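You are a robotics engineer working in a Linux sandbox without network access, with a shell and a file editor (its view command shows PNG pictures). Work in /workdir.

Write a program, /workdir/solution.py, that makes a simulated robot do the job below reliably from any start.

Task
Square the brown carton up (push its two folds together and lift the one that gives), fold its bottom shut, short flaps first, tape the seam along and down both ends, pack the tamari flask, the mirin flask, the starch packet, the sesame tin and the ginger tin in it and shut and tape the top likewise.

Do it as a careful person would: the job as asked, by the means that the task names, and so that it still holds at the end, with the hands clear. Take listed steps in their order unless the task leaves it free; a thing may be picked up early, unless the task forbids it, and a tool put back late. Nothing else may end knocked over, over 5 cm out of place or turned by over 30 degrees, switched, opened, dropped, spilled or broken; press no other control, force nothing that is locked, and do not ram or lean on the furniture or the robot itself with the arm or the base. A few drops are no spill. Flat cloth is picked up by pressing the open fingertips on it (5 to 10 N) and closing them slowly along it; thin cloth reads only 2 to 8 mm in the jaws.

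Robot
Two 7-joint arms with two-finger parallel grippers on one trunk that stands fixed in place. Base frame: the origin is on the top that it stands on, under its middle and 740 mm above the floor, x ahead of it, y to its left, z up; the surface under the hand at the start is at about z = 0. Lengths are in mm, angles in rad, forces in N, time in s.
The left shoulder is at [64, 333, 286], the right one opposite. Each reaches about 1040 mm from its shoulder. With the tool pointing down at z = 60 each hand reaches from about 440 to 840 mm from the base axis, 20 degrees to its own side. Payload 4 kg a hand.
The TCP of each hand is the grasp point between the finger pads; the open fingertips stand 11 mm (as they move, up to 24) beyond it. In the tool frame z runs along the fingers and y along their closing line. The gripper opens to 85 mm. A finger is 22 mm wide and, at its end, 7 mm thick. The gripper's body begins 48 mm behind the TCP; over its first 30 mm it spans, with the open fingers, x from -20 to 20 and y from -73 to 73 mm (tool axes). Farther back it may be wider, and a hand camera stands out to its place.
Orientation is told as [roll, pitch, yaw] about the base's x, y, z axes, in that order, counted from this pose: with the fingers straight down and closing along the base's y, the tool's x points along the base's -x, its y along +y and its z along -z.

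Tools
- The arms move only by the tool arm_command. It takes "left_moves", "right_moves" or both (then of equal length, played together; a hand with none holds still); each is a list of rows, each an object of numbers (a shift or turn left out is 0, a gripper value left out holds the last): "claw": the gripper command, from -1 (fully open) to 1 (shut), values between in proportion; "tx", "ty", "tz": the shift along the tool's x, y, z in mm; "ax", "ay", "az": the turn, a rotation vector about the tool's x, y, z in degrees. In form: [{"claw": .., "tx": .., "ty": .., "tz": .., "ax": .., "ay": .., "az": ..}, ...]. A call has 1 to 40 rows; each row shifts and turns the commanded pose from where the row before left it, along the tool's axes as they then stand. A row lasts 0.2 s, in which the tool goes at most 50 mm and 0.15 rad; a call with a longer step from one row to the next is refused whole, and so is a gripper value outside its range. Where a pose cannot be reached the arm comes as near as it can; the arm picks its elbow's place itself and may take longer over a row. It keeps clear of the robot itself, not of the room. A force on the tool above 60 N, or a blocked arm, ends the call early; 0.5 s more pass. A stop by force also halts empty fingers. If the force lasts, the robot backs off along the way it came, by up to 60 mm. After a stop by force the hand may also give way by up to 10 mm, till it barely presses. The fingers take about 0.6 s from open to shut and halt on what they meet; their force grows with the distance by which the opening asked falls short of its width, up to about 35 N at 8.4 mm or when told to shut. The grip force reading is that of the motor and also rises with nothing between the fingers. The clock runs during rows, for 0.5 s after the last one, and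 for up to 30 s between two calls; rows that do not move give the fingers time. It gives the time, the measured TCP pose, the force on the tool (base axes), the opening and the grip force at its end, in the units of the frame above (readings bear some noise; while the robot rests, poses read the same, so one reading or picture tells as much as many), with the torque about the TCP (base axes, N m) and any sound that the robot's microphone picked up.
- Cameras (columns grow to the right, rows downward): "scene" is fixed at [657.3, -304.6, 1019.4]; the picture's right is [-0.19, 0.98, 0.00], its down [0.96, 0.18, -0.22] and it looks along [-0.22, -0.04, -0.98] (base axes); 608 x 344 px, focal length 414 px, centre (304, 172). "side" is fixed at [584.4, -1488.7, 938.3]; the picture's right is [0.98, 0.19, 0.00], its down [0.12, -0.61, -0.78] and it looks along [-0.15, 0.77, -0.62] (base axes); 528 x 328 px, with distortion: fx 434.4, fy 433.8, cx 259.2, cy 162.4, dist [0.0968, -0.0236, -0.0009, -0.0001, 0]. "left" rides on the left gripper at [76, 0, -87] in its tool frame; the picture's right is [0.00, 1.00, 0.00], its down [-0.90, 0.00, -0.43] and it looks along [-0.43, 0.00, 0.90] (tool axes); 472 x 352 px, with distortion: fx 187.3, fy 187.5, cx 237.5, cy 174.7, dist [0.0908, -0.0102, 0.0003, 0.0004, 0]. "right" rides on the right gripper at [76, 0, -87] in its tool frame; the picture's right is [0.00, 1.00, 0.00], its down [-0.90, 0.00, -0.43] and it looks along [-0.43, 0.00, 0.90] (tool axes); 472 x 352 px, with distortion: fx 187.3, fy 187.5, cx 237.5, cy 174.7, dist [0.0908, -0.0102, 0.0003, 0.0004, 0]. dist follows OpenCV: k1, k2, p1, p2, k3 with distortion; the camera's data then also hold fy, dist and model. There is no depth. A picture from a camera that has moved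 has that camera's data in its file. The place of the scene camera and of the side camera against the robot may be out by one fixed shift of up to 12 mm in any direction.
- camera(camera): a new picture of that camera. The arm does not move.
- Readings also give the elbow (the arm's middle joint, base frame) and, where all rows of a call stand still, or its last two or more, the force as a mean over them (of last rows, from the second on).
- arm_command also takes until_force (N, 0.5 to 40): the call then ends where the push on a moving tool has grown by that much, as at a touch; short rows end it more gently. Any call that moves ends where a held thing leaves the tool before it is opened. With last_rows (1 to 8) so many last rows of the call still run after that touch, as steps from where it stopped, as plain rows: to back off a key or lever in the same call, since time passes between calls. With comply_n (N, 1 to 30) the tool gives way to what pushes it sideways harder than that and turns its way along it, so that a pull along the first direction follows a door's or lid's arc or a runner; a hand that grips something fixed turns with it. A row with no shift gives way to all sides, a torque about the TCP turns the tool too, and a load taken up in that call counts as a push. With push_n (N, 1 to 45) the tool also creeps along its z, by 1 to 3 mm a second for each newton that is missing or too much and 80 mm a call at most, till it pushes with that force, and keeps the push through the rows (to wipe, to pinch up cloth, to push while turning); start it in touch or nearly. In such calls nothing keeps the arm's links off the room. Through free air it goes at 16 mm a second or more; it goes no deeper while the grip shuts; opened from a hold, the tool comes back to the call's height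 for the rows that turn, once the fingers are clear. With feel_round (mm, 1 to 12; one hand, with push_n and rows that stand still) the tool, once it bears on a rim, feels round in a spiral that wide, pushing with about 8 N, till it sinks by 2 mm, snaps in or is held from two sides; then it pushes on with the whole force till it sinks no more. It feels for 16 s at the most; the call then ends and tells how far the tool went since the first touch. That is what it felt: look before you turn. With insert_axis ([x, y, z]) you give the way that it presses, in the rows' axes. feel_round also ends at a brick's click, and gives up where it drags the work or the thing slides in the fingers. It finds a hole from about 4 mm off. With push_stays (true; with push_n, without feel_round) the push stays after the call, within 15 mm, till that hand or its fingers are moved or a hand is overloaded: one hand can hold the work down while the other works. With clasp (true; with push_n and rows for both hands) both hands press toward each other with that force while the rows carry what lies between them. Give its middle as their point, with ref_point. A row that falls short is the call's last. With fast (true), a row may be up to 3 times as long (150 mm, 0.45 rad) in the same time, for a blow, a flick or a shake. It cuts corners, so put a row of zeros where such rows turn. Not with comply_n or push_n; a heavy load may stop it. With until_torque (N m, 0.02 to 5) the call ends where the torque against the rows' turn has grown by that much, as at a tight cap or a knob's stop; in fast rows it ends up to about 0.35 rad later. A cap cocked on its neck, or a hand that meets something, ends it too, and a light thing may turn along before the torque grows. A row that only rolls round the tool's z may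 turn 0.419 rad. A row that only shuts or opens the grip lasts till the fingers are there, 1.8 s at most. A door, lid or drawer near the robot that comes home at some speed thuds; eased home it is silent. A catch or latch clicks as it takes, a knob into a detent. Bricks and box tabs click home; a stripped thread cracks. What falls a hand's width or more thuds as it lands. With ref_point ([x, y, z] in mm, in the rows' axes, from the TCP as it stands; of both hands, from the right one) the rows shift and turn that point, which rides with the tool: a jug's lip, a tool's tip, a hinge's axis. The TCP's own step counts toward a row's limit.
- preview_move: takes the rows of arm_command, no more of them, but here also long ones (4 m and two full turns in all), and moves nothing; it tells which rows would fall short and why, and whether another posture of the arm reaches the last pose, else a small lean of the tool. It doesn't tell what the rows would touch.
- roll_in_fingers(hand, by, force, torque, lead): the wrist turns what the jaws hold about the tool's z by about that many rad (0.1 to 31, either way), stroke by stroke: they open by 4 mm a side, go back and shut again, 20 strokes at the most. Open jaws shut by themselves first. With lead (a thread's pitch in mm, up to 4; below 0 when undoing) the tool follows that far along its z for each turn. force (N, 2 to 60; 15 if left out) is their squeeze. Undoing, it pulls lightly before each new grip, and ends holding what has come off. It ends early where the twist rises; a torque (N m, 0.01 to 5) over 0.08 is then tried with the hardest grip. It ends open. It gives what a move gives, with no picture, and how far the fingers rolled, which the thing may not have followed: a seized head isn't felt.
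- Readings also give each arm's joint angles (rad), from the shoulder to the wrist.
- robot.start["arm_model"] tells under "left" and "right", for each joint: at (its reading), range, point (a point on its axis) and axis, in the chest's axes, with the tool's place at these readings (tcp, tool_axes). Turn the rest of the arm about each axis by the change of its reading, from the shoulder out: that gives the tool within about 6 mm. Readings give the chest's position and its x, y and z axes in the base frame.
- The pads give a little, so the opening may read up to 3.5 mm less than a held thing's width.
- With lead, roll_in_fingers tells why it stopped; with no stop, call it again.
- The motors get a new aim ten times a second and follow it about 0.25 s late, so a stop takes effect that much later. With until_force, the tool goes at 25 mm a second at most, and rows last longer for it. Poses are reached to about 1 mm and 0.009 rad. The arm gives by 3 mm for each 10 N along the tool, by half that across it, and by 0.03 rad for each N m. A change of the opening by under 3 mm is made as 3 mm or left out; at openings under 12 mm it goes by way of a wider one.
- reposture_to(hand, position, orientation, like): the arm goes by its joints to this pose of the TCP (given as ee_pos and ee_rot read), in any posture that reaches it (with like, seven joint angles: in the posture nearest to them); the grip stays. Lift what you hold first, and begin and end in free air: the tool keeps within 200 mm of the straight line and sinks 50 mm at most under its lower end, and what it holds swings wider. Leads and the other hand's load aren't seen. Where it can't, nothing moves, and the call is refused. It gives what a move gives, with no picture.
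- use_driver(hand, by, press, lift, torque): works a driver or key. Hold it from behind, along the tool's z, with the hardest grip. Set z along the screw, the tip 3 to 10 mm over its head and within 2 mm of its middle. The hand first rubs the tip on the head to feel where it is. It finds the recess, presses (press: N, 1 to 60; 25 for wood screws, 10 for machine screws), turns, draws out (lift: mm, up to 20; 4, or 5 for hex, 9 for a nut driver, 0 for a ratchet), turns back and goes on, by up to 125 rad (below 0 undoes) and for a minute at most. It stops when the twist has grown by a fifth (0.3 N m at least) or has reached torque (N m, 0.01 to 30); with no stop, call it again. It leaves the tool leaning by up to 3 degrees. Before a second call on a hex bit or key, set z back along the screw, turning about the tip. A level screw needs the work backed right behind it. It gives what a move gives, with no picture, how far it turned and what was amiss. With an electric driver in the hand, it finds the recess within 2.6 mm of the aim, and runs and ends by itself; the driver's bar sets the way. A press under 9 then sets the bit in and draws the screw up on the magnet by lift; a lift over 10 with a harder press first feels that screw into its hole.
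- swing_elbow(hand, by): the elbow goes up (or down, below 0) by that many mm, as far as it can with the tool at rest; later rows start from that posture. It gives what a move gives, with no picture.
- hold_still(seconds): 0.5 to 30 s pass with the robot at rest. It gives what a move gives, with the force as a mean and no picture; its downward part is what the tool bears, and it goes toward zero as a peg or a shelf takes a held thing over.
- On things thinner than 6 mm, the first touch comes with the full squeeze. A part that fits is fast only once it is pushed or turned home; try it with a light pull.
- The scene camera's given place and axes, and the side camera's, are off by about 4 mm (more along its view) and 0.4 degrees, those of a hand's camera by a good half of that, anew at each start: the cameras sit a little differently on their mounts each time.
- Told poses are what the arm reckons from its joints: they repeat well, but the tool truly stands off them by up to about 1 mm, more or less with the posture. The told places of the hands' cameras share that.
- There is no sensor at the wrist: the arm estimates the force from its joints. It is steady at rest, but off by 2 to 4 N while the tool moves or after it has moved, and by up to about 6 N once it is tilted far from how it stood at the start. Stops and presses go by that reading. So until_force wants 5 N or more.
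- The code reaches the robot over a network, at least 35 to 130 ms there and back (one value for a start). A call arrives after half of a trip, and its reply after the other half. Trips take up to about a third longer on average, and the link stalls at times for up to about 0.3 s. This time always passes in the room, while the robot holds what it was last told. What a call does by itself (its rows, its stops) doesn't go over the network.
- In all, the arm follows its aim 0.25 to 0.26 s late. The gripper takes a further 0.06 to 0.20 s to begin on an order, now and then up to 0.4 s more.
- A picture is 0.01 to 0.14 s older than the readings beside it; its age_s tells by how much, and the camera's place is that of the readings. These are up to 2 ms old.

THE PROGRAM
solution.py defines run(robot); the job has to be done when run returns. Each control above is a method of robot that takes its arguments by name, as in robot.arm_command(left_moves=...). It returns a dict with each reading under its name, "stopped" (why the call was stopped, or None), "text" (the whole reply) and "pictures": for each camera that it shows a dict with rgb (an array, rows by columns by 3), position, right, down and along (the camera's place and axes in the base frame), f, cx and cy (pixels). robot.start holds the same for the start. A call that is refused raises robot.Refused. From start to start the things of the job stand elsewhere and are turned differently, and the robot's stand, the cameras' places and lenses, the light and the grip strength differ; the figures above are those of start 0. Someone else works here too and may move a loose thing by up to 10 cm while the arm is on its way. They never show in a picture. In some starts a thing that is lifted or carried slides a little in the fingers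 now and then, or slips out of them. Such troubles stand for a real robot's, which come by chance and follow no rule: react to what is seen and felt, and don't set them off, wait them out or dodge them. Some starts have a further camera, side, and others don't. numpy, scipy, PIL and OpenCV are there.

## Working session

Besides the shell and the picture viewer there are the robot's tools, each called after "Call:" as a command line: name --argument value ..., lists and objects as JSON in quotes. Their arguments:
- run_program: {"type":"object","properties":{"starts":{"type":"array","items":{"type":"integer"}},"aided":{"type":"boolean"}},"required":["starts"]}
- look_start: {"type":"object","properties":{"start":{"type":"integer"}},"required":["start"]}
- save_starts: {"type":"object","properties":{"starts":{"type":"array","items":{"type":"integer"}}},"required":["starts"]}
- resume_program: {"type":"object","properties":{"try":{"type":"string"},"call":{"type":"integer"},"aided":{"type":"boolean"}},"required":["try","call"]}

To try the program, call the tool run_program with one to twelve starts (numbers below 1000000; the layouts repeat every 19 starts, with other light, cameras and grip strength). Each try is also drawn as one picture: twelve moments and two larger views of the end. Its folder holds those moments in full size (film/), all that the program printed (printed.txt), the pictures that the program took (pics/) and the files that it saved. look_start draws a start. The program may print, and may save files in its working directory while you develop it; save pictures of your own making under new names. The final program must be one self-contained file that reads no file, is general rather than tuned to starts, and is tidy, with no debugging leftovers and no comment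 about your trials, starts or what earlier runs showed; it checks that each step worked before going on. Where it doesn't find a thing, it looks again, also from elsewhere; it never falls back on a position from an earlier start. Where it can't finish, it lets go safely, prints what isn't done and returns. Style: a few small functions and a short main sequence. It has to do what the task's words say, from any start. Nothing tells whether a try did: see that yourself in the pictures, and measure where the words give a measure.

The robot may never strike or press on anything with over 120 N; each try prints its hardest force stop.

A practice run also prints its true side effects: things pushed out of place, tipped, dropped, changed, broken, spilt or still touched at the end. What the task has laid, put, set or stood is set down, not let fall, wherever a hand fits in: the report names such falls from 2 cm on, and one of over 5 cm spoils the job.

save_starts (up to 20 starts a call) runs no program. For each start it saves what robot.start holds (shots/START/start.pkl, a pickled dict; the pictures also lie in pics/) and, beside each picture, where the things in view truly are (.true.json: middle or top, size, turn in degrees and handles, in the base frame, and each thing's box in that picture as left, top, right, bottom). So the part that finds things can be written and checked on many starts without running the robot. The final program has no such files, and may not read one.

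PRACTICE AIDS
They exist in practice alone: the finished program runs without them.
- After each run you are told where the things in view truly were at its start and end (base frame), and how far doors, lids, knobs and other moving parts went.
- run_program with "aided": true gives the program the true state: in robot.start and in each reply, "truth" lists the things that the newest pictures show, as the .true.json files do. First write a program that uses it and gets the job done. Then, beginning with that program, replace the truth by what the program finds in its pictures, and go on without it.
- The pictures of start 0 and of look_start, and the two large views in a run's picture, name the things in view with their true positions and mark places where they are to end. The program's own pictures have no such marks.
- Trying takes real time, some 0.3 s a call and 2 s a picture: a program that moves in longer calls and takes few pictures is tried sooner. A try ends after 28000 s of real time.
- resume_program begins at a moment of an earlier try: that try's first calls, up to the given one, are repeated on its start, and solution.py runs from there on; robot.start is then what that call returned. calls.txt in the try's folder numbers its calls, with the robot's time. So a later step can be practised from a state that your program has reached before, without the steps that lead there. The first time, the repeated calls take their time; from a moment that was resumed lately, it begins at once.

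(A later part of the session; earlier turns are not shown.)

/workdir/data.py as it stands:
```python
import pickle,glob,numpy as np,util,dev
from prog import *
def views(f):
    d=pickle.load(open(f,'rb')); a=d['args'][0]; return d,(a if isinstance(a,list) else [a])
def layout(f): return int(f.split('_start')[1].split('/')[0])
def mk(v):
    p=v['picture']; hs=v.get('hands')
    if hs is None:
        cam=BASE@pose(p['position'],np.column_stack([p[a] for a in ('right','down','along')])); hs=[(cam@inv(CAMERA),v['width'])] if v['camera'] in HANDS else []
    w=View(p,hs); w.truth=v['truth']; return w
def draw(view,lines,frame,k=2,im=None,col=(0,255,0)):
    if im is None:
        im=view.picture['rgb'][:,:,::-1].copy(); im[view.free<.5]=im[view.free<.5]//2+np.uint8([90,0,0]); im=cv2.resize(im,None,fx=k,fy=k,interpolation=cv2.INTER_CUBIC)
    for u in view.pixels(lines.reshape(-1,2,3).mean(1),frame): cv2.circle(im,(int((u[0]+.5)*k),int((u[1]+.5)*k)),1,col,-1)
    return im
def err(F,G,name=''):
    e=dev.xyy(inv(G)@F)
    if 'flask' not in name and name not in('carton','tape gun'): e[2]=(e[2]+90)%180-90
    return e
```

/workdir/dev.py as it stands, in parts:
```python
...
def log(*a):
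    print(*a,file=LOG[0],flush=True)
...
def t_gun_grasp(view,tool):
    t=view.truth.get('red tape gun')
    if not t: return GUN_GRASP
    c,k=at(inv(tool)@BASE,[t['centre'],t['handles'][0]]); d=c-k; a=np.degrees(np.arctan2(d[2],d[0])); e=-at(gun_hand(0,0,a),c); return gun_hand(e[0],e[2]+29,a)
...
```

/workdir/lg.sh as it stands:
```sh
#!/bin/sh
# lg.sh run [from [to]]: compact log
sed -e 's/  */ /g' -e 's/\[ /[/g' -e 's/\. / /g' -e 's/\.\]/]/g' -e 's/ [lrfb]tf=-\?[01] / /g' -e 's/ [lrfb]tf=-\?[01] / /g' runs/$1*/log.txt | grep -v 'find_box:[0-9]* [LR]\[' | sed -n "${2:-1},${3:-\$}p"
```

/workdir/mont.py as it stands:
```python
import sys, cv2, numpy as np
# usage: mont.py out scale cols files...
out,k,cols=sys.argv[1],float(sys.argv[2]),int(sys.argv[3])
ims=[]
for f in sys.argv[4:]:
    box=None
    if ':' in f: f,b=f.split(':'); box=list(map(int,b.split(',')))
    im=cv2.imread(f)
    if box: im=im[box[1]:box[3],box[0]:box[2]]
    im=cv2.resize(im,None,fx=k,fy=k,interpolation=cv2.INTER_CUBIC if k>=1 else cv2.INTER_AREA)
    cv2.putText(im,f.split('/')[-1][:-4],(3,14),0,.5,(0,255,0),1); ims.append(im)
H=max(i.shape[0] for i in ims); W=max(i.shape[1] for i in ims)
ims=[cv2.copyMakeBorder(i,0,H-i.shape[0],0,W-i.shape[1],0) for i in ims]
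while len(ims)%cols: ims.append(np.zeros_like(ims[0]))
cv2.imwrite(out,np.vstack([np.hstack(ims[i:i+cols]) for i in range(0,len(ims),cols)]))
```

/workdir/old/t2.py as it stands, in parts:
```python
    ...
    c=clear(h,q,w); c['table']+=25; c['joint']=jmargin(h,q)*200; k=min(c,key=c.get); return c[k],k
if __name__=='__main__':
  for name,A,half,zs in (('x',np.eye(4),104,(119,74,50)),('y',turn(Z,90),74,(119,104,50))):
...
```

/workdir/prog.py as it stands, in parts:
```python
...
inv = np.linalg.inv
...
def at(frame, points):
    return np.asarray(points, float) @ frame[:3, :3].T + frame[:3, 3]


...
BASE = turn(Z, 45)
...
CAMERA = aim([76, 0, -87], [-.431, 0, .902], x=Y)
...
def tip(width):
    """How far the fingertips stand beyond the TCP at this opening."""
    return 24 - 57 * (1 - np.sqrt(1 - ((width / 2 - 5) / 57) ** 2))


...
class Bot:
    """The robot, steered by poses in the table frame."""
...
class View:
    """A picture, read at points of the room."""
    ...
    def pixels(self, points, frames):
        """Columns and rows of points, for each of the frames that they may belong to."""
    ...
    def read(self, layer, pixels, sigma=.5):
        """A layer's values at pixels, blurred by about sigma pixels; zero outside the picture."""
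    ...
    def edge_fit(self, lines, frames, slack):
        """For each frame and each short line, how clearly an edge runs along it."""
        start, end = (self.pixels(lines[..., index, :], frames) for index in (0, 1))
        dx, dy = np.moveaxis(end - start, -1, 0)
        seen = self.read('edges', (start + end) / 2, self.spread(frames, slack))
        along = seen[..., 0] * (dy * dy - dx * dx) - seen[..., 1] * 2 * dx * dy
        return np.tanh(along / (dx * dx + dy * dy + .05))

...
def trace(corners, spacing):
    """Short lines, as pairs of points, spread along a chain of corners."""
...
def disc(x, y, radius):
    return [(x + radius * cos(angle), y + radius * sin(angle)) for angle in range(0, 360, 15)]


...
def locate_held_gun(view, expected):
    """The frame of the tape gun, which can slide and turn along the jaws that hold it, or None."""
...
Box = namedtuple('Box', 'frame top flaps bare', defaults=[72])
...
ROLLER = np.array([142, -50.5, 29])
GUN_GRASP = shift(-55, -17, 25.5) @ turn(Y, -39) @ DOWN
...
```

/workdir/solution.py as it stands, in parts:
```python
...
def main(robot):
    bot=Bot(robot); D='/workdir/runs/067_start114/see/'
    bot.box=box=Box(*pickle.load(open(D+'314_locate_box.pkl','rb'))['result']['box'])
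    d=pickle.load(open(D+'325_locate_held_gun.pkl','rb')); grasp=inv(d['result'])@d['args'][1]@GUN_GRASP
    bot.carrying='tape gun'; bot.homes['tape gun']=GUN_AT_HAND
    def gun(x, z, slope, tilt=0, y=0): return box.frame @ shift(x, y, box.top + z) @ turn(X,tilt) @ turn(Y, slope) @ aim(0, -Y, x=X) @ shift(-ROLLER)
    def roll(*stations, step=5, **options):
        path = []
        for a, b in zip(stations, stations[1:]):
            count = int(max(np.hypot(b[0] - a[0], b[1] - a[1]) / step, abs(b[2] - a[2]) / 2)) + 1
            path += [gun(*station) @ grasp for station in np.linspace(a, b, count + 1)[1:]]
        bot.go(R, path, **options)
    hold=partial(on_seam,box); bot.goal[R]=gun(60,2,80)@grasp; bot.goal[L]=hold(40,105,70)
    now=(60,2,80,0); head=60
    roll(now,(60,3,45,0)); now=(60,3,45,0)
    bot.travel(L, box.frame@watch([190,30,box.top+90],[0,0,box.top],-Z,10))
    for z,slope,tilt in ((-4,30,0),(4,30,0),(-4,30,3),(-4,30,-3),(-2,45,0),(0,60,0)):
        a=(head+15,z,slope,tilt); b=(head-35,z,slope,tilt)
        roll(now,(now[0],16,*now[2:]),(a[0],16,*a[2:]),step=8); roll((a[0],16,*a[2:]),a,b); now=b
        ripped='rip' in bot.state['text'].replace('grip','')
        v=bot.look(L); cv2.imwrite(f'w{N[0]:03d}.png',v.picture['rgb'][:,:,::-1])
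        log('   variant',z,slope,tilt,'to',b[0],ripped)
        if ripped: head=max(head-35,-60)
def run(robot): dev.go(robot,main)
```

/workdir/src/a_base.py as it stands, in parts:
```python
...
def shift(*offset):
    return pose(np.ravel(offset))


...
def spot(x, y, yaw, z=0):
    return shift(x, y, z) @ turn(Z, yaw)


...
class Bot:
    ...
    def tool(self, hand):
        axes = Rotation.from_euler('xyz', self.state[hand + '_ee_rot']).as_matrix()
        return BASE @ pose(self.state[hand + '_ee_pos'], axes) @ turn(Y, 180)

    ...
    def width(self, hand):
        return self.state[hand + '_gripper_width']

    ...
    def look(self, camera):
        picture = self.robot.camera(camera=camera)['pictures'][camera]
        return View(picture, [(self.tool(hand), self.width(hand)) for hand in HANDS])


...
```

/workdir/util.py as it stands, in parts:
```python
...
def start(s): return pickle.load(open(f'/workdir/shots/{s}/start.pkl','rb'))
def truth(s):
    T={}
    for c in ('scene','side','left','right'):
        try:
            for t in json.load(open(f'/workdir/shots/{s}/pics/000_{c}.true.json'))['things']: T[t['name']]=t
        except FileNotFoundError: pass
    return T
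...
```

Call:
resume_program --try "067_start114" --call 329 --aided false

```text
start 114: the program ran to its end; ended at 898 s after 20 calls; force stops 0; side effects: tape gun is still touched; picture: runs/073_start114/film.png
truly, at the start (base frame, mm): brown carton middle [523.0, -475.0, 2.0], turned -57.0 degrees; tamari flask middle [268.0, -482.0, 17.0], turned 43.0 degrees; brown carton inside top [488.0, -498.0, 74.0], turned -57.0 degrees; mirin flask middle [250.0, -356.0, 17.0], turned -156.0 degrees; starch packet middle [463.0, -264.0, 18.0], turned 158.0 degrees; sesame tin middle [423.0, -347.0, 19.0], turned 56.0 degrees; ginger tin middle [330.0, -392.0, 20.0], turned -159.0 degrees; brown carton back bottom flap middle [528.0, -638.0, 11.0], turned to 0.0 degrees (shut 90.0, open 0.0); brown carton front bottom flap middle [453.0, -520.0, 2.0], turned to 0.0 degrees (shut 90.0, open 0.0); brown carton left bottom flap middle [440.0, -493.0, 8.0], turned to 0.0 degrees (shut 90.0, open 0.0); brown carton right bottom flap middle [548.0, -661.0, 4.0], turned to -0.0 degrees (shut 90.0, open 0.0); brown carton back wall middle [599.0, -592.0, 11.0], turned to 178.0 degrees (shut 90.0, open 0.0); brown carton left wall middle [507.0, -449.0, 8.0], turned to 2.0 degrees (shut 90.0, open 0.0); brown carton right wall middle [615.0, -618.0, 4.0], turned to 2.0 degrees (shut 90.0, open 0.0); brown carton back top flap middle [669.0, -547.0, 11.0], turned to 0.0 degrees (shut 90.0, open 0.0); brown carton left top flap middle [574.0, -406.0, 8.0], turned to 0.0 degrees (shut 90.0, open 0.0)
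truly, at the end (base frame, mm): brown carton middle [210.0, -58.0, 50.0], turned 73.0 degrees; red tape gun middle [304.0, -94.0, 258.0], turned 22.0 degrees; brown carton right top flap middle [300.0, -14.0, 94.0], turned to 89.8 degrees (shut 90.0, open 0.0); brown carton front top flap middle [244.0, -68.0, 98.0], turned to 90.2 degrees (shut 90.0, open 0.0); brown carton back top flap middle [315.0, -85.0, 98.0], turned to 90.2 degrees (shut 90.0, open 0.0); brown carton right wall middle [309.0, 21.0, 50.0], turned to 88.0 degrees (shut 90.0, open 0.0); brown carton left top flap middle [259.0, -140.0, 94.0], turned to 89.8 degrees (shut 90.0, open 0.0); brown carton back wall middle [349.0, -95.0, 50.0], turned to 92.0 degrees (shut 90.0, open 0.0); brown carton left wall middle [250.0, -174.0, 50.0], turned to 88.0 degrees (shut 90.0, open 0.0)
truly, parts that move: brown carton back bottom flap turns from 90 (shut) to 0 (open) degrees: 0 at the start, 0 to 0 on the way, 0 at the end; brown carton front bottom flap turns from 90 (shut) to 0 (open) degrees: 0 at the start, 0 to 0 on the way, 0 at the end; brown carton left bottom flap turns from 90 (shut) to 0 (open) degrees: 0 at the start, 0 to 89.7 on the way, 89.7 at the end; brown carton right bottom flap turns from 90 (shut) to 0 (open) degrees: -0 at the start, -0 to -0 on the way, -0 at the end; brown carton back wall turns from 90 (shut) to 0 (open) degrees: 178 at the start, 92 to 178 on the way, 92 at the end; brown carton left wall turns from 90 (shut) to 0 (open) degrees: 2 at the start, 2 to 88 on the way, 88 at the end; brown carton right wall turns from 90 (shut) to 0 (open) degrees: 2 at the start, 2 to 88 on the way, 88 at the end; brown carton back top flap turns from 90 (shut) to 0 (open)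 degrees: 0 at the start, 0 to 90.3 on the way, 90.2 at the end
done
```

```bash
cd /workdir && ./lg.sh 073 | cut -c1-120 | head -32; cd runs/073*; python /workdir/mont.py /workdir/v/a.png 3 3 $(for f in w*.png; do echo $f:160,70,320,190; done)
```

```text
#1 853s R[287 95 270] e3 F[0.8 0.7 4.6] w21.9 
#2 860s L[207 206 191] e1 F[-0.9 -1.9 0.7] w85.2 
#3 862s R[299 75 245] e1 F[1.1 -0.7 -1.8] w21.9 
#4 866s R[323 31 226] e1 F[-0.9 0.2 3.1] w22.4 
 variant -4 30 0 to 25 False
#6 869s R[298 75 245] e1 F[0.4 -1.1 -2.9] w21.9 
#7 872s R[323 31 233] e1 F[-1.3 -0.1 1.1] w21.9 
 variant 4 30 0 to 25 False
#9 874s R[305 77 244] e2 F[-0.7 -2.5 -1.6] w21.9 
#10 878s R[329 34 225] e2 F[-0.8 -0.1 3.1] w23.1 
 variant -4 30 3 to 25 False
#12 881s R[294 70 245] e3 F[0.4 -2.8 -2.8] w21.9 
#13 885s R[319 26 225] e4 F[-1 -1.6 2.8] w22.4 
 variant -4 30 -3 to 25 False
#15 888s R[280 103 282] e7 F[2.8 -11.5 2.3] w22.8 
#16 891s R[305 64 262] e3 F[-0.6 1.2 -0.2] w21.9 heard: snap 
 variant -2 45 0 to 25 False
#18 894s R[259 147 306] e4 F[2.8 -6.5 0 ] w24.0 
#19 898s R[281 104 290] e3 F[-0.3 -0.8 -2.8] w21.9 
 variant 0 60 0 to 25 False
```

View /workdir/v/a.png

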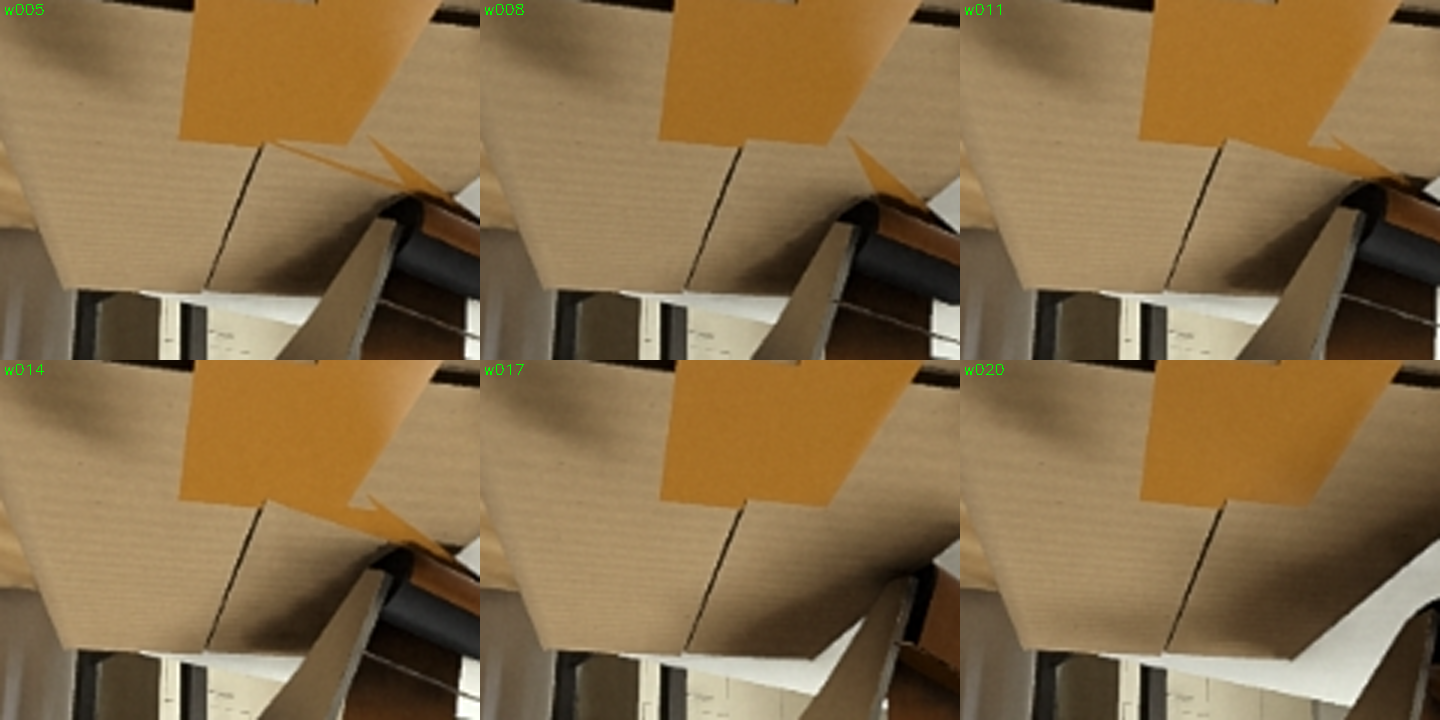

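```bash
cd /workdir && cat > /tmp/r4.py <<'E'
import sys; sys.path.insert(0,'/workdir')
from data import *
import json
def rect(v,box,k=2.2):
    g=np.array([[(x,y,box.top) for x in np.arange(-115,115,1/k)] for y in np.arange(45,-45,-1/k)])
    return cv2.remap(v.picture['rgb'][:,:,::-1],v.pixels(g,box.frame),None,cv2.INTER_CUBIC)
ims=[]
for f in sorted(glob.glob('runs/067_start11[45]/see/*taped*'))+sorted(glob.glob('runs/06[56]*/see/*taped*')):
    d,vs=views(f); box=Box(*d['args'][1]['box']); im=rect(mk(vs[0]),box); cv2.putText(im,f[5:22],(4,14),0,.45,(0,255,0)); ims.append(im)
ims=ims[:6]
while len(ims)%3: ims.append(ims[0]*0)
cv2.imwrite('v/a.png',np.vstack([np.hstack(ims[i:i+3]) for i in range(0,len(ims),3)]))
E
python /tmp/r4.py; grep -h 'locate_held_gun' runs/067_start114/log.txt runs/072*/log.txt | cut -c1-120
```

```text
   #98 gun_grasp:916 locate_held_gun q0.66 [-59.7 -17.   33.9] a50.1 [-59.4 -17.   32.8] a48.8
   #100 gun_grasp:916 locate_held_gun q0.74 [-60.6 -17.   33.9] a50.1 [-59.5 -17.   32.6] a49.0
   #115 gun_grasp:916 locate_held_gun q0.66 [-60.1 -17.   33.2] a50.5 [-59.8 -17.   32.8] a48.7
   #323 gun_grasp:916 locate_held_gun q0.76 [-58.6 -17.   36.4] a42.5 [-55.8 -17.   28.1] a43.3
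   #325 gun_grasp:916 locate_held_gun q0.81 [-58.3 -17.   33.5] a43.2 [-55.7 -17.   28.5] a43.2
   #340 gun_grasp:916 locate_held_gun q0.72 [-59.  -17.   34.6] a41.8 [-56.4 -17.   27.9] a41.9
   #17 gun_grasp:918 locate_held_gun q0.82 [-58.8 -17.   34.8] a40.6 False
   #32 gun_grasp:918 locate_held_gun q0.73 [-59.5 -17.   35.7] a41.3 FalseTraceback (most recent call last):
  File "/tmp/r4.py", line 9, in <module>
    d,vs=views(f); box=Box(*d['args'][1]['box']); im=rect(mk(vs[0]),box); cv2.putText(im,f[5:22],(4,14),0,.45,(0,255,0)); ims.append(im)
                       ~~~^^^^^^^^^^^^^^^^^^^^^^
TypeError: Box.__new__() missing 1 required positional argument: 'flaps'
```

View /workdir/v/a.png

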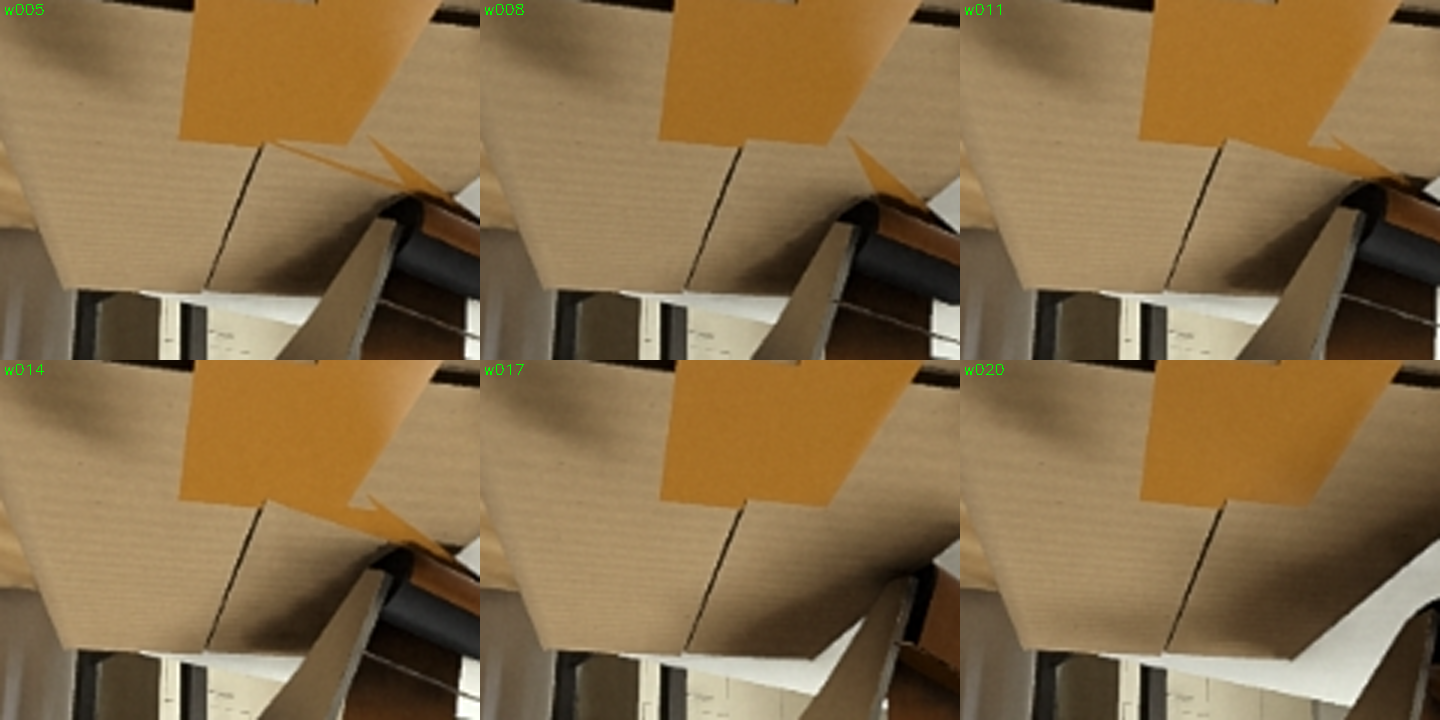

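```bash
cd /workdir && python - <<'E'
s=open('solution.py').read()
a=s.index("    now=(60,2,80,0)"); b=s.index("def run(robot)")
s=s[:a]+'''    def tell():
        v=bot.look(R); t=v.truth; g=t.get('red tape gun'); c=t.get('brown carton inside')
        T=BASE@spot(279,-79,73); seen=locate_held_gun(v,bot.tool(R)@inv(grasp)@GUN_GRASP@inv(GUN_GRASP))
        log('     own roller',at(inv(box.frame)@bot.tool(R)@inv(grasp),ROLLER),'seen',seen is not None and at(inv(box.frame)@seen,ROLLER),'in true box',seen is not None and at(inv(T)@seen,ROLLER),'true mid',g and at(inv(T)@BASE,[g['centre'],g['handles'][0]]).ravel(),'seen mid',at(inv(T)@seen,[0,0,29]))
    def st(x,y): return (x,np.interp(x,[-90,-15,60],[-4,-1,2]),np.interp(x,[-90,-15,60],[30.5,55,80]),0,y)
    tell()
    for a,b in (((60,0),(30,-3)),((30,-3),(0,-6)),((0,-6),(-30,-9)),((-30,-9),(-60,-9))): roll(st(*a),st(*b)); tell()
    up=lambda s:(s[0],18,*s[2:])
    roll(st(-60,-9),up(st(-60,-9)),up(st(30,8)),step=10); tell()
    roll(up(st(30,8)),st(30,8))
    for a,b in (((30,8),(0,8)),((0,8),(-30,8)),((-30,8),(-60,14)),((-60,14),(-90,20))): roll(st(*a),st(*b)); tell()
'''+s[b:]
open('solution.py','w').write(s)
E
```

```text
(no output)
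```

Call:
resume_program --try "067_start114" --call 329 --aided true

```text
start 114: the program ran to its end; ended at 873 s after 20 calls; force stops 0; side effects: tape gun is still touched; picture: runs/074_start114/film.png
truly, at the start (base frame, mm): brown carton middle [523.0, -475.0, 2.0], turned -57.0 degrees; tamari flask middle [268.0, -482.0, 17.0], turned 43.0 degrees; brown carton inside top [488.0, -498.0, 74.0], turned -57.0 degrees; mirin flask middle [250.0, -356.0, 17.0], turned -156.0 degrees; starch packet middle [463.0, -264.0, 18.0], turned 158.0 degrees; sesame tin middle [423.0, -347.0, 19.0], turned 56.0 degrees; ginger tin middle [330.0, -392.0, 20.0], turned -159.0 degrees; brown carton back bottom flap middle [528.0, -638.0, 11.0], turned to 0.0 degrees (shut 90.0, open 0.0); brown carton front bottom flap middle [453.0, -520.0, 2.0], turned to 0.0 degrees (shut 90.0, open 0.0); brown carton left bottom flap middle [440.0, -493.0, 8.0], turned to 0.0 degrees (shut 90.0, open 0.0); brown carton right bottom flap middle [548.0, -661.0, 4.0], turned to -0.0 degrees (shut 90.0, open 0.0); brown carton back wall middle [599.0, -592.0, 11.0], turned to 178.0 degrees (shut 90.0, open 0.0); brown carton left wall middle [507.0, -449.0, 8.0], turned to 2.0 degrees (shut 90.0, open 0.0); brown carton right wall middle [615.0, -618.0, 4.0], turned to 2.0 degrees (shut 90.0, open 0.0); brown carton back top flap middle [669.0, -547.0, 11.0], turned to 0.0 degrees (shut 90.0, open 0.0); brown carton left top flap middle [574.0, -406.0, 8.0], turned to 0.0 degrees (shut 90.0, open 0.0)
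truly, at the end (base frame, mm): brown carton middle [210.0, -58.0, 50.0], turned 73.0 degrees; red tape gun middle [218.0, -254.0, 220.0], turned 72.0 degrees; brown carton front top flap middle [244.0, -68.0, 98.0], turned to 90.4 degrees (shut 90.0, open 0.0); brown carton back top flap middle [315.0, -85.0, 98.0], turned to 90.3 degrees (shut 90.0, open 0.0); brown carton left top flap middle [259.0, -140.0, 94.0], turned to 90.0 degrees (shut 90.0, open 0.0); brown carton right wall middle [309.0, 21.0, 50.0], turned to 88.0 degrees (shut 90.0, open 0.0); brown carton left wall middle [250.0, -174.0, 50.0], turned to 88.0 degrees (shut 90.0, open 0.0); brown carton back wall middle [349.0, -95.0, 50.0], turned to 92.0 degrees (shut 90.0, open 0.0); brown carton left bottom flap middle [259.0, -140.0, 5.0], turned to 89.7 degrees (shut 90.0, open 0.0)
truly, parts that move: brown carton back bottom flap turns from 90 (shut) to 0 (open) degrees: 0 at the start, 0 to 0 on the way, 0 at the end; brown carton front bottom flap turns from 90 (shut) to 0 (open) degrees: 0 at the start, 0 to 0 on the way, 0 at the end; brown carton left bottom flap turns from 90 (shut) to 0 (open) degrees: 0 at the start, 0 to 89.7 on the way, 89.7 at the end; brown carton right bottom flap turns from 90 (shut) to 0 (open) degrees: -0 at the start, -0 to -0 on the way, -0 at the end; brown carton back wall turns from 90 (shut) to 0 (open) degrees: 178 at the start, 92 to 178 on the way, 92 at the end; brown carton left wall turns from 90 (shut) to 0 (open) degrees: 2 at the start, 2 to 88 on the way, 88 at the end; brown carton right wall turns from 90 (shut) to 0 (open) degrees: 2 at the start, 2 to 88 on the way, 88 at the end; brown carton back top flap turns from 90 (shut) to 0 (open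) degrees: 0 at the start, 0 to 90.4 on the way, 90.3 at the end
done
```

```bash
cd /workdir && ./lg.sh 074 | cut -c1-220
```

```text
 own roller [61.8 -0.6 108.4] seen [61.9 -1.8 107.9] in true box [64.6 -4 107.9] true mid [88.1 -7.6 260 53.6 -7.7 348 ] seen mid [87.8 -2.4 256.8]
#2 851s R[265 142 306] e6 F[-1.2 0.4 11.7] w21.9 heard: rip 
 own roller [35.6 -2.4 108 ] seen [36 -4.1 107.2] in true box [38.7 -6.7 107.2] true mid [32.6 -10.9 261 -18.3 -11.9 342 ] seen mid [33.1 -4.8 257.8]
#4 853s R[298 88 295] e5 F[-0.3 0.7 9.6] w21.9 
 own roller [7.1 -5.5 107.5] seen [6.7 -6.9 108.2] in true box [9.5 -10 108.2] true mid [-23.8 -14.6 258 -88.3 -15.5 327 ] seen mid [-23.1 -9.9 255.4]
#6 856s R[331 35 278] e5 F[-1.1 -0.2 7.9] w22.4 
 own roller [-24 -8.7 106.7] seen [-24.1 -10.4 106.8] in true box [-21.2 -14 106.8] true mid [-78.9 -18.9 249 -156.1 -19.5 306 ] seen mid [-78.6 -12.9 246.1]
#8 858s R[359 -16 256] e4 F[-1.1 0.5 6.9] w22.8 
 own roller [-54.9 -8.2 106 ] seen [-54.2 -10.5 105.5] in true box [-51.4 -14.6 105.5] true mid [-133 -19.8 237 -218.5 -20.8 279 ] seen mid [-131.8 -12.9 232.9]
#10 862s R[256 137 318] e1 F[0.3 -2.3 -3 ] w21.9 heard: snap 
 own roller [30.4 7.7 118.9] seen [30.8 5.1 118 ] in true box [33.4 2.4 118 ] true mid [30.7 -1.1 272 -18.4 -1.4 353 ] seen mid [31.3 4.8 268.7]
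#12 864s R[256 137 308] e7 F[1.1 -1.3 14.9] w21.9 heard: rip 
#13 866s R[287 82 294] e5 F[-0.5 0.9 9.8] w22.4 heard: rip 
 own roller [7.8 8.1 107.4] seen [8.2 5.5 106.8] in true box [10.8 2.5 106.8] true mid [-23.5 -1.9 257 -89.3 -2.2 326 ] seen mid [-22.7 4.8 253.7]
#15 868s R[316 28 278] e4 F[-1.1 -0.6 8 ] w22.4 heard: rip 
 own roller [-22.4 8.5 107 ] seen [-22.2 6.4 106.7] in true box [-19.6 2.8 106.7] true mid [-78.5 -3.1 249 -155.7 -3.7 305 ] seen mid [-77.9 3.5 245.7]
#17 871s R[340 -27 256] e4 F[0.6 -1.6 7.3] w22.4 heard: rip 
 own roller [-54.3 12.6 106.2] seen [-53.1 10.2 105.3] in true box [-50.6 6.1 105.3] true mid [-133.1 1.1 236 -219.2 2 278 ] seen mid [-131.4 8.7 232.4]
#19 873s R[360 -78 230] e4 F[-0.2 0.1 4.9] w22.8 heard: rip 
 own roller [-85.8 19.6 105.5] seen [-83.6 17 104.4] in true box [-81.2 12.5 104.4] true mid [-185.2 7.2 220 -277.2 7.3 247 ] seen mid [-182.1 16.2 216.2]
```

```bash
cd /workdir && cat > /tmp/r5.py <<'E'
import sys; sys.path.insert(0,'/workdir')
from data import *
ims=[]
rings=np.vstack([trace([(*c,z) for c in disc(36.5,9.5,r)],6) for r,z in ((54,55),(38,55),(14,59))]+[trace([(-22,-28,42),(-22,-8,42)],3)])
for f in ('067_start114/see/100','067_start114/see/325','067_start115/see/440','067_start123/see/'):
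    f=sorted(glob.glob('runs/'+f+'*held*'))[0]
    d,vs=views(f); v=mk(vs[0]); tool=d['args'][1]@GUN_GRASP; T=tool@inv(dev.t_gun_grasp(v,tool))
    im=draw(v,rings,d['result'],k=2); im=draw(v,rings,T,k=2,im=im,col=(255,255,0)); ims.append(im[0:380,260:760])
    print(f,at(inv(T),v.eye),at(inv(T)@d['result'],[[36.5,9.5,55],ROLLER]).ravel(), at(inv(T)@BASE,[v.truth['red tape gun']['centre'],v.truth['red tape gun']['handles'][0]]).ravel())
cv2.imwrite('v/a.png',np.vstack([np.hstack(ims[:2]),np.hstack(ims[2:])]))
E
python /tmp/r5.py
```

```text
runs/067_start114/see/100_locate_held_gun.pkl [-75.4 -17.6 147.1] [ 38.    9.5  51.8 143.  -50.5  23.9] [  0.   -0.3  29.  -94.1 -17.5  29. ]
runs/067_start114/see/325_locate_held_gun.pkl [-59.8 -17.2 143.9] [ 39.2   9.5  49.9 144.7 -50.5  23.9] [ -0.    0.5  29.  -92.8 -17.   29. ]
runs/067_start115/see/440_locate_held_gun.pkl [-52.4 -17.  140.8] [ 39.8   9.5  50.7 145.6 -50.5  25.8] [  0.    0.2  29.  -93.6 -17.4  29. ]
runs/067_start123/see/091_locate_held_gun.pkl [-50.1 -17.1 140. ] [ 36.6   9.5  55.  142.3 -50.5  29.7] [ -0.   -0.1  29.  -94.  -18.   29. ]
```

View /workdir/v/a.png

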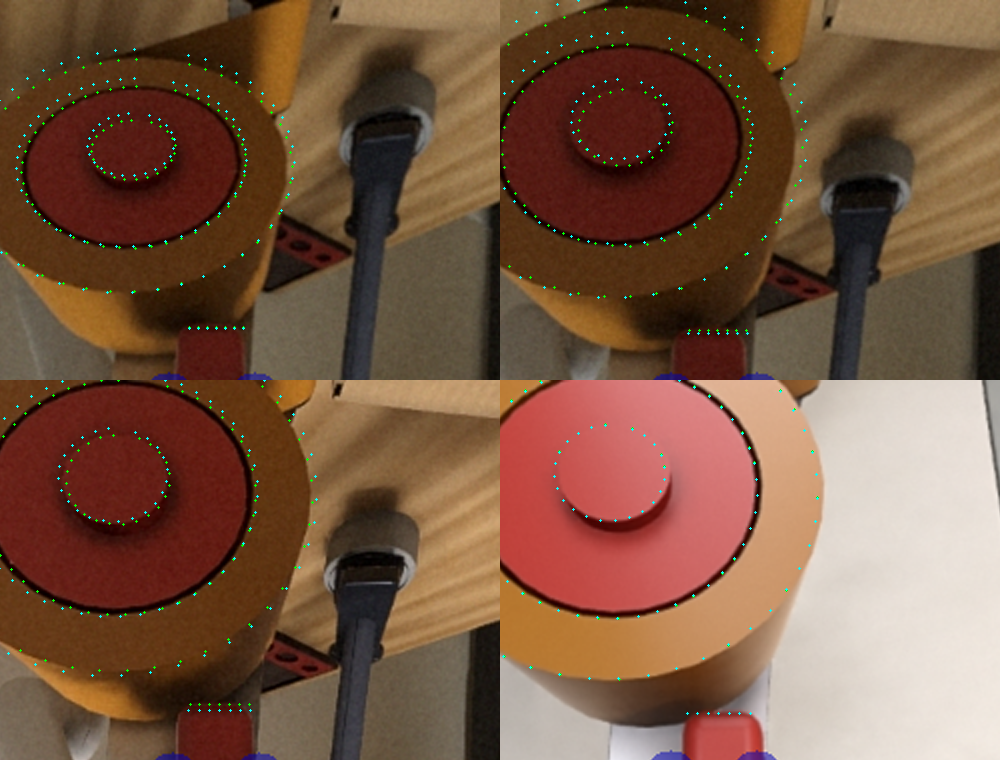

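```bash
cd /workdir && ls shots | tr '\n' ' '; cat > /tmp/r6.py <<'E'
import sys; sys.path.insert(0,'/workdir')
from data import *
ims=[]
for f in ('067_start123/see/008','067_start114/see/008'):
    f=sorted(glob.glob('runs/'+f+'*'))[0]
    d,vs=views(f); v=mk(vs[0]); tool,w=vs[0]['hands'][1]; print(w,tip(w),(inv(tool)@v.frame).round(3))
    k=7; im=cv2.resize((255*(v.picture['rgb'][:,:,::-1]/255.)**.6).astype(np.uint8),None,fx=k,fy=k,interpolation=cv2.INTER_CUBIC); e=tip(w)
    for s in (1,-1):
        for x in (11,-11):
            for y in (w/2,w/2+7):
                for z in (e,e-18,e-37.5):
                    u=v.pixels(np.array([[x,s*y,z]]),tool)[0]; cv2.circle(im,(int((u[0]+.5)*k),int((u[1]+.5)*k)),2,(0,255,0),-1)
    ims+= [im[195*k:300*k,85*k:185*k], im[195*k:300*k,290*k:390*k]]
cv2.imwrite('v/a.png',cv2.resize(np.hstack(ims),None,fx=.6,fy=.6,interpolation=cv2.INTER_AREA))
E
python /tmp/r6.py
```

```text
0 1 10 11 12 13 14 15 16 17 18 2 3 4 5 6 7 8 9 85.2 9.839701212776914 [[ -0.   -0.9  -0.4  74.8]
 [  1.   -0.    0.   -0.3]
 [ -0.   -0.4   0.9 -86.9]
 [  0.    0.    0.    1. ]]
85.2 9.839701212776914 [[  0.   -0.9  -0.4  75.5]
 [  1.    0.    0.    0.5]
 [  0.   -0.4   0.9 -86.2]
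 [  0.    0.    0.    1. ]]
```

View /workdir/v/a.png

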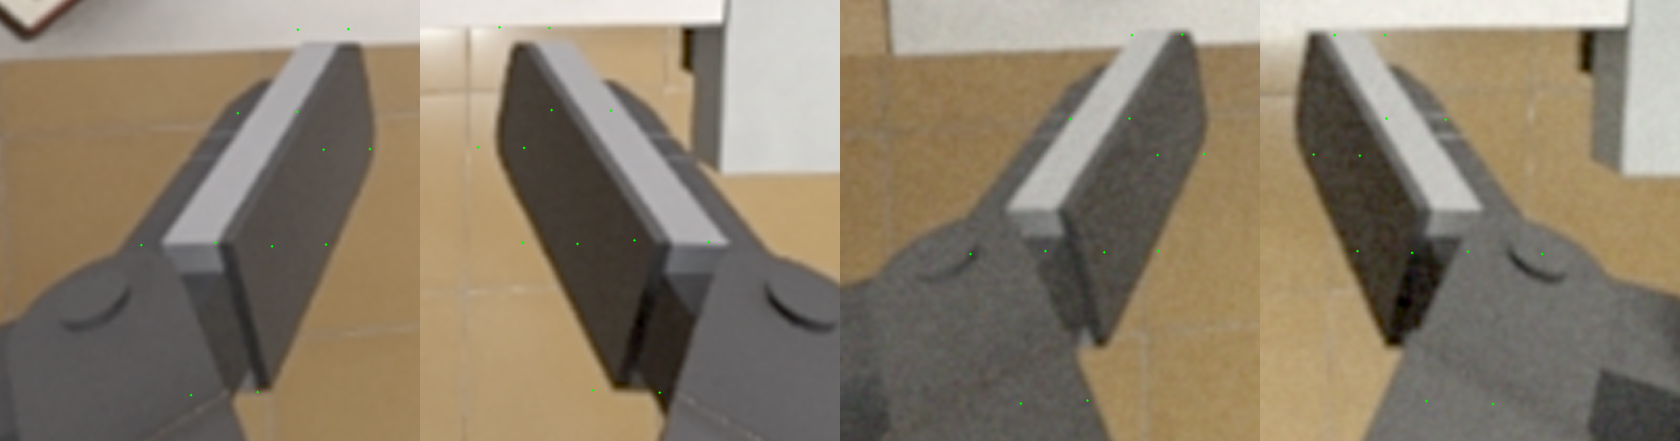

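```bash
cd /workdir && cat > /tmp/r7.py <<'E'
import sys; sys.path.insert(0,'/workdir')
from data import *
from scipy.optimize import minimize
def lines(w,p):
    hx,t0,t1,ln,de,dy=p; e=tip(w)+de; y=w/2+dy
    a=np.vstack([trace([(hx,y,e),(-hx,y,e),(-hx,y,e-ln)],4),trace([(hx,y+t0,e),(hx,y+t1,e),(hx,y+t1,e-ln),(hx,y+t0,e-ln),(hx,y+t0,e)],3)])
    return np.vstack([a,a*[1,-1,1]])
def fit(v,tool,Ln,off=np.zeros(3),steps=((1,9),(.4,3),(.15,3))):
    for step,n in steps:
        g=np.mgrid[-n:n+1,-n:n+1,-n:n+1].reshape(3,-1).T*step+off
        fr=np.tile(np.eye(4),(len(g),1,1)); fr[:,:3,3]=g; r=v.edge_fit(Ln,tool@fr,step/2).mean(1); off=g[r.argmax()]
    return off,r.max()
def load():
    D=[]
    for k in range(19):
        s=pickle.load(open(f'shots/{k}/start.pkl','rb'))
        class Rb: start=s
        b=Bot(Rb)
        for h in HANDS: D.append((View(s['pictures'][h],[]),b.tool(h),b.width(h)))
    return D
if __name__=='__main__':
    D=load(); p=np.array([11,1.2,7.5,37.5,0,0.])
    O=[fit(v,t,lines(w,p)) for v,t,w in D]
    for it in range(3):
        f=lambda q:-np.mean([v.edge_fit(lines(w,[11,*q,0,0]),(t@shift(o))[None],.2).mean() for (v,t,w),(o,_) in zip(D,O)])
        p[1:4]=minimize(f,p[1:4],method='Nelder-Mead',options=dict(xatol=.05,fatol=1e-3)).x
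        O=[fit(v,t,lines(w,p),o,((.4,3),(.15,3))) for (v,t,w),(o,_) in zip(D,O)]
        o=np.array([x[0] for x in O]); print(p,o.mean(0),o.std(0),np.mean([x[1] for x in O]).round(2))
    print(np.sort(np.round([x[1]*100 for x in O]))); oc=o@CAMERA[:3,:3]; print(oc.mean(0),oc.std(0),np.abs(oc).max(0))
E
python /tmp/r7.py
```

```text
[11.   2.   7.  37.1  0.   0. ] [-0.5 -0.1  0.2] [2.1 1.7 2.8] 0.79
[11.   2.   7.  36.8  0.   0. ] [-0.5 -0.1  0.1] [2.1 1.7 2.8] 0.8
[11.   2.   6.9 36.5  0.   0. ] [-0.5 -0.1 -0.2] [2.1 1.7 2.8] 0.81
[75. 76. 76. 76. 77. 77. 77. 77. 77. 77. 78. 79. 79. 79. 79. 80. 81. 81. 81. 82. 82. 82. 82. 83. 83. 83. 83. 84. 84. 84. 84. 85. 85. 85. 85. 86. 87. 88.]
[-0.1  0.5  0. ] [1.7 1.4 3.2] [4.4 3.3 8.1]
```

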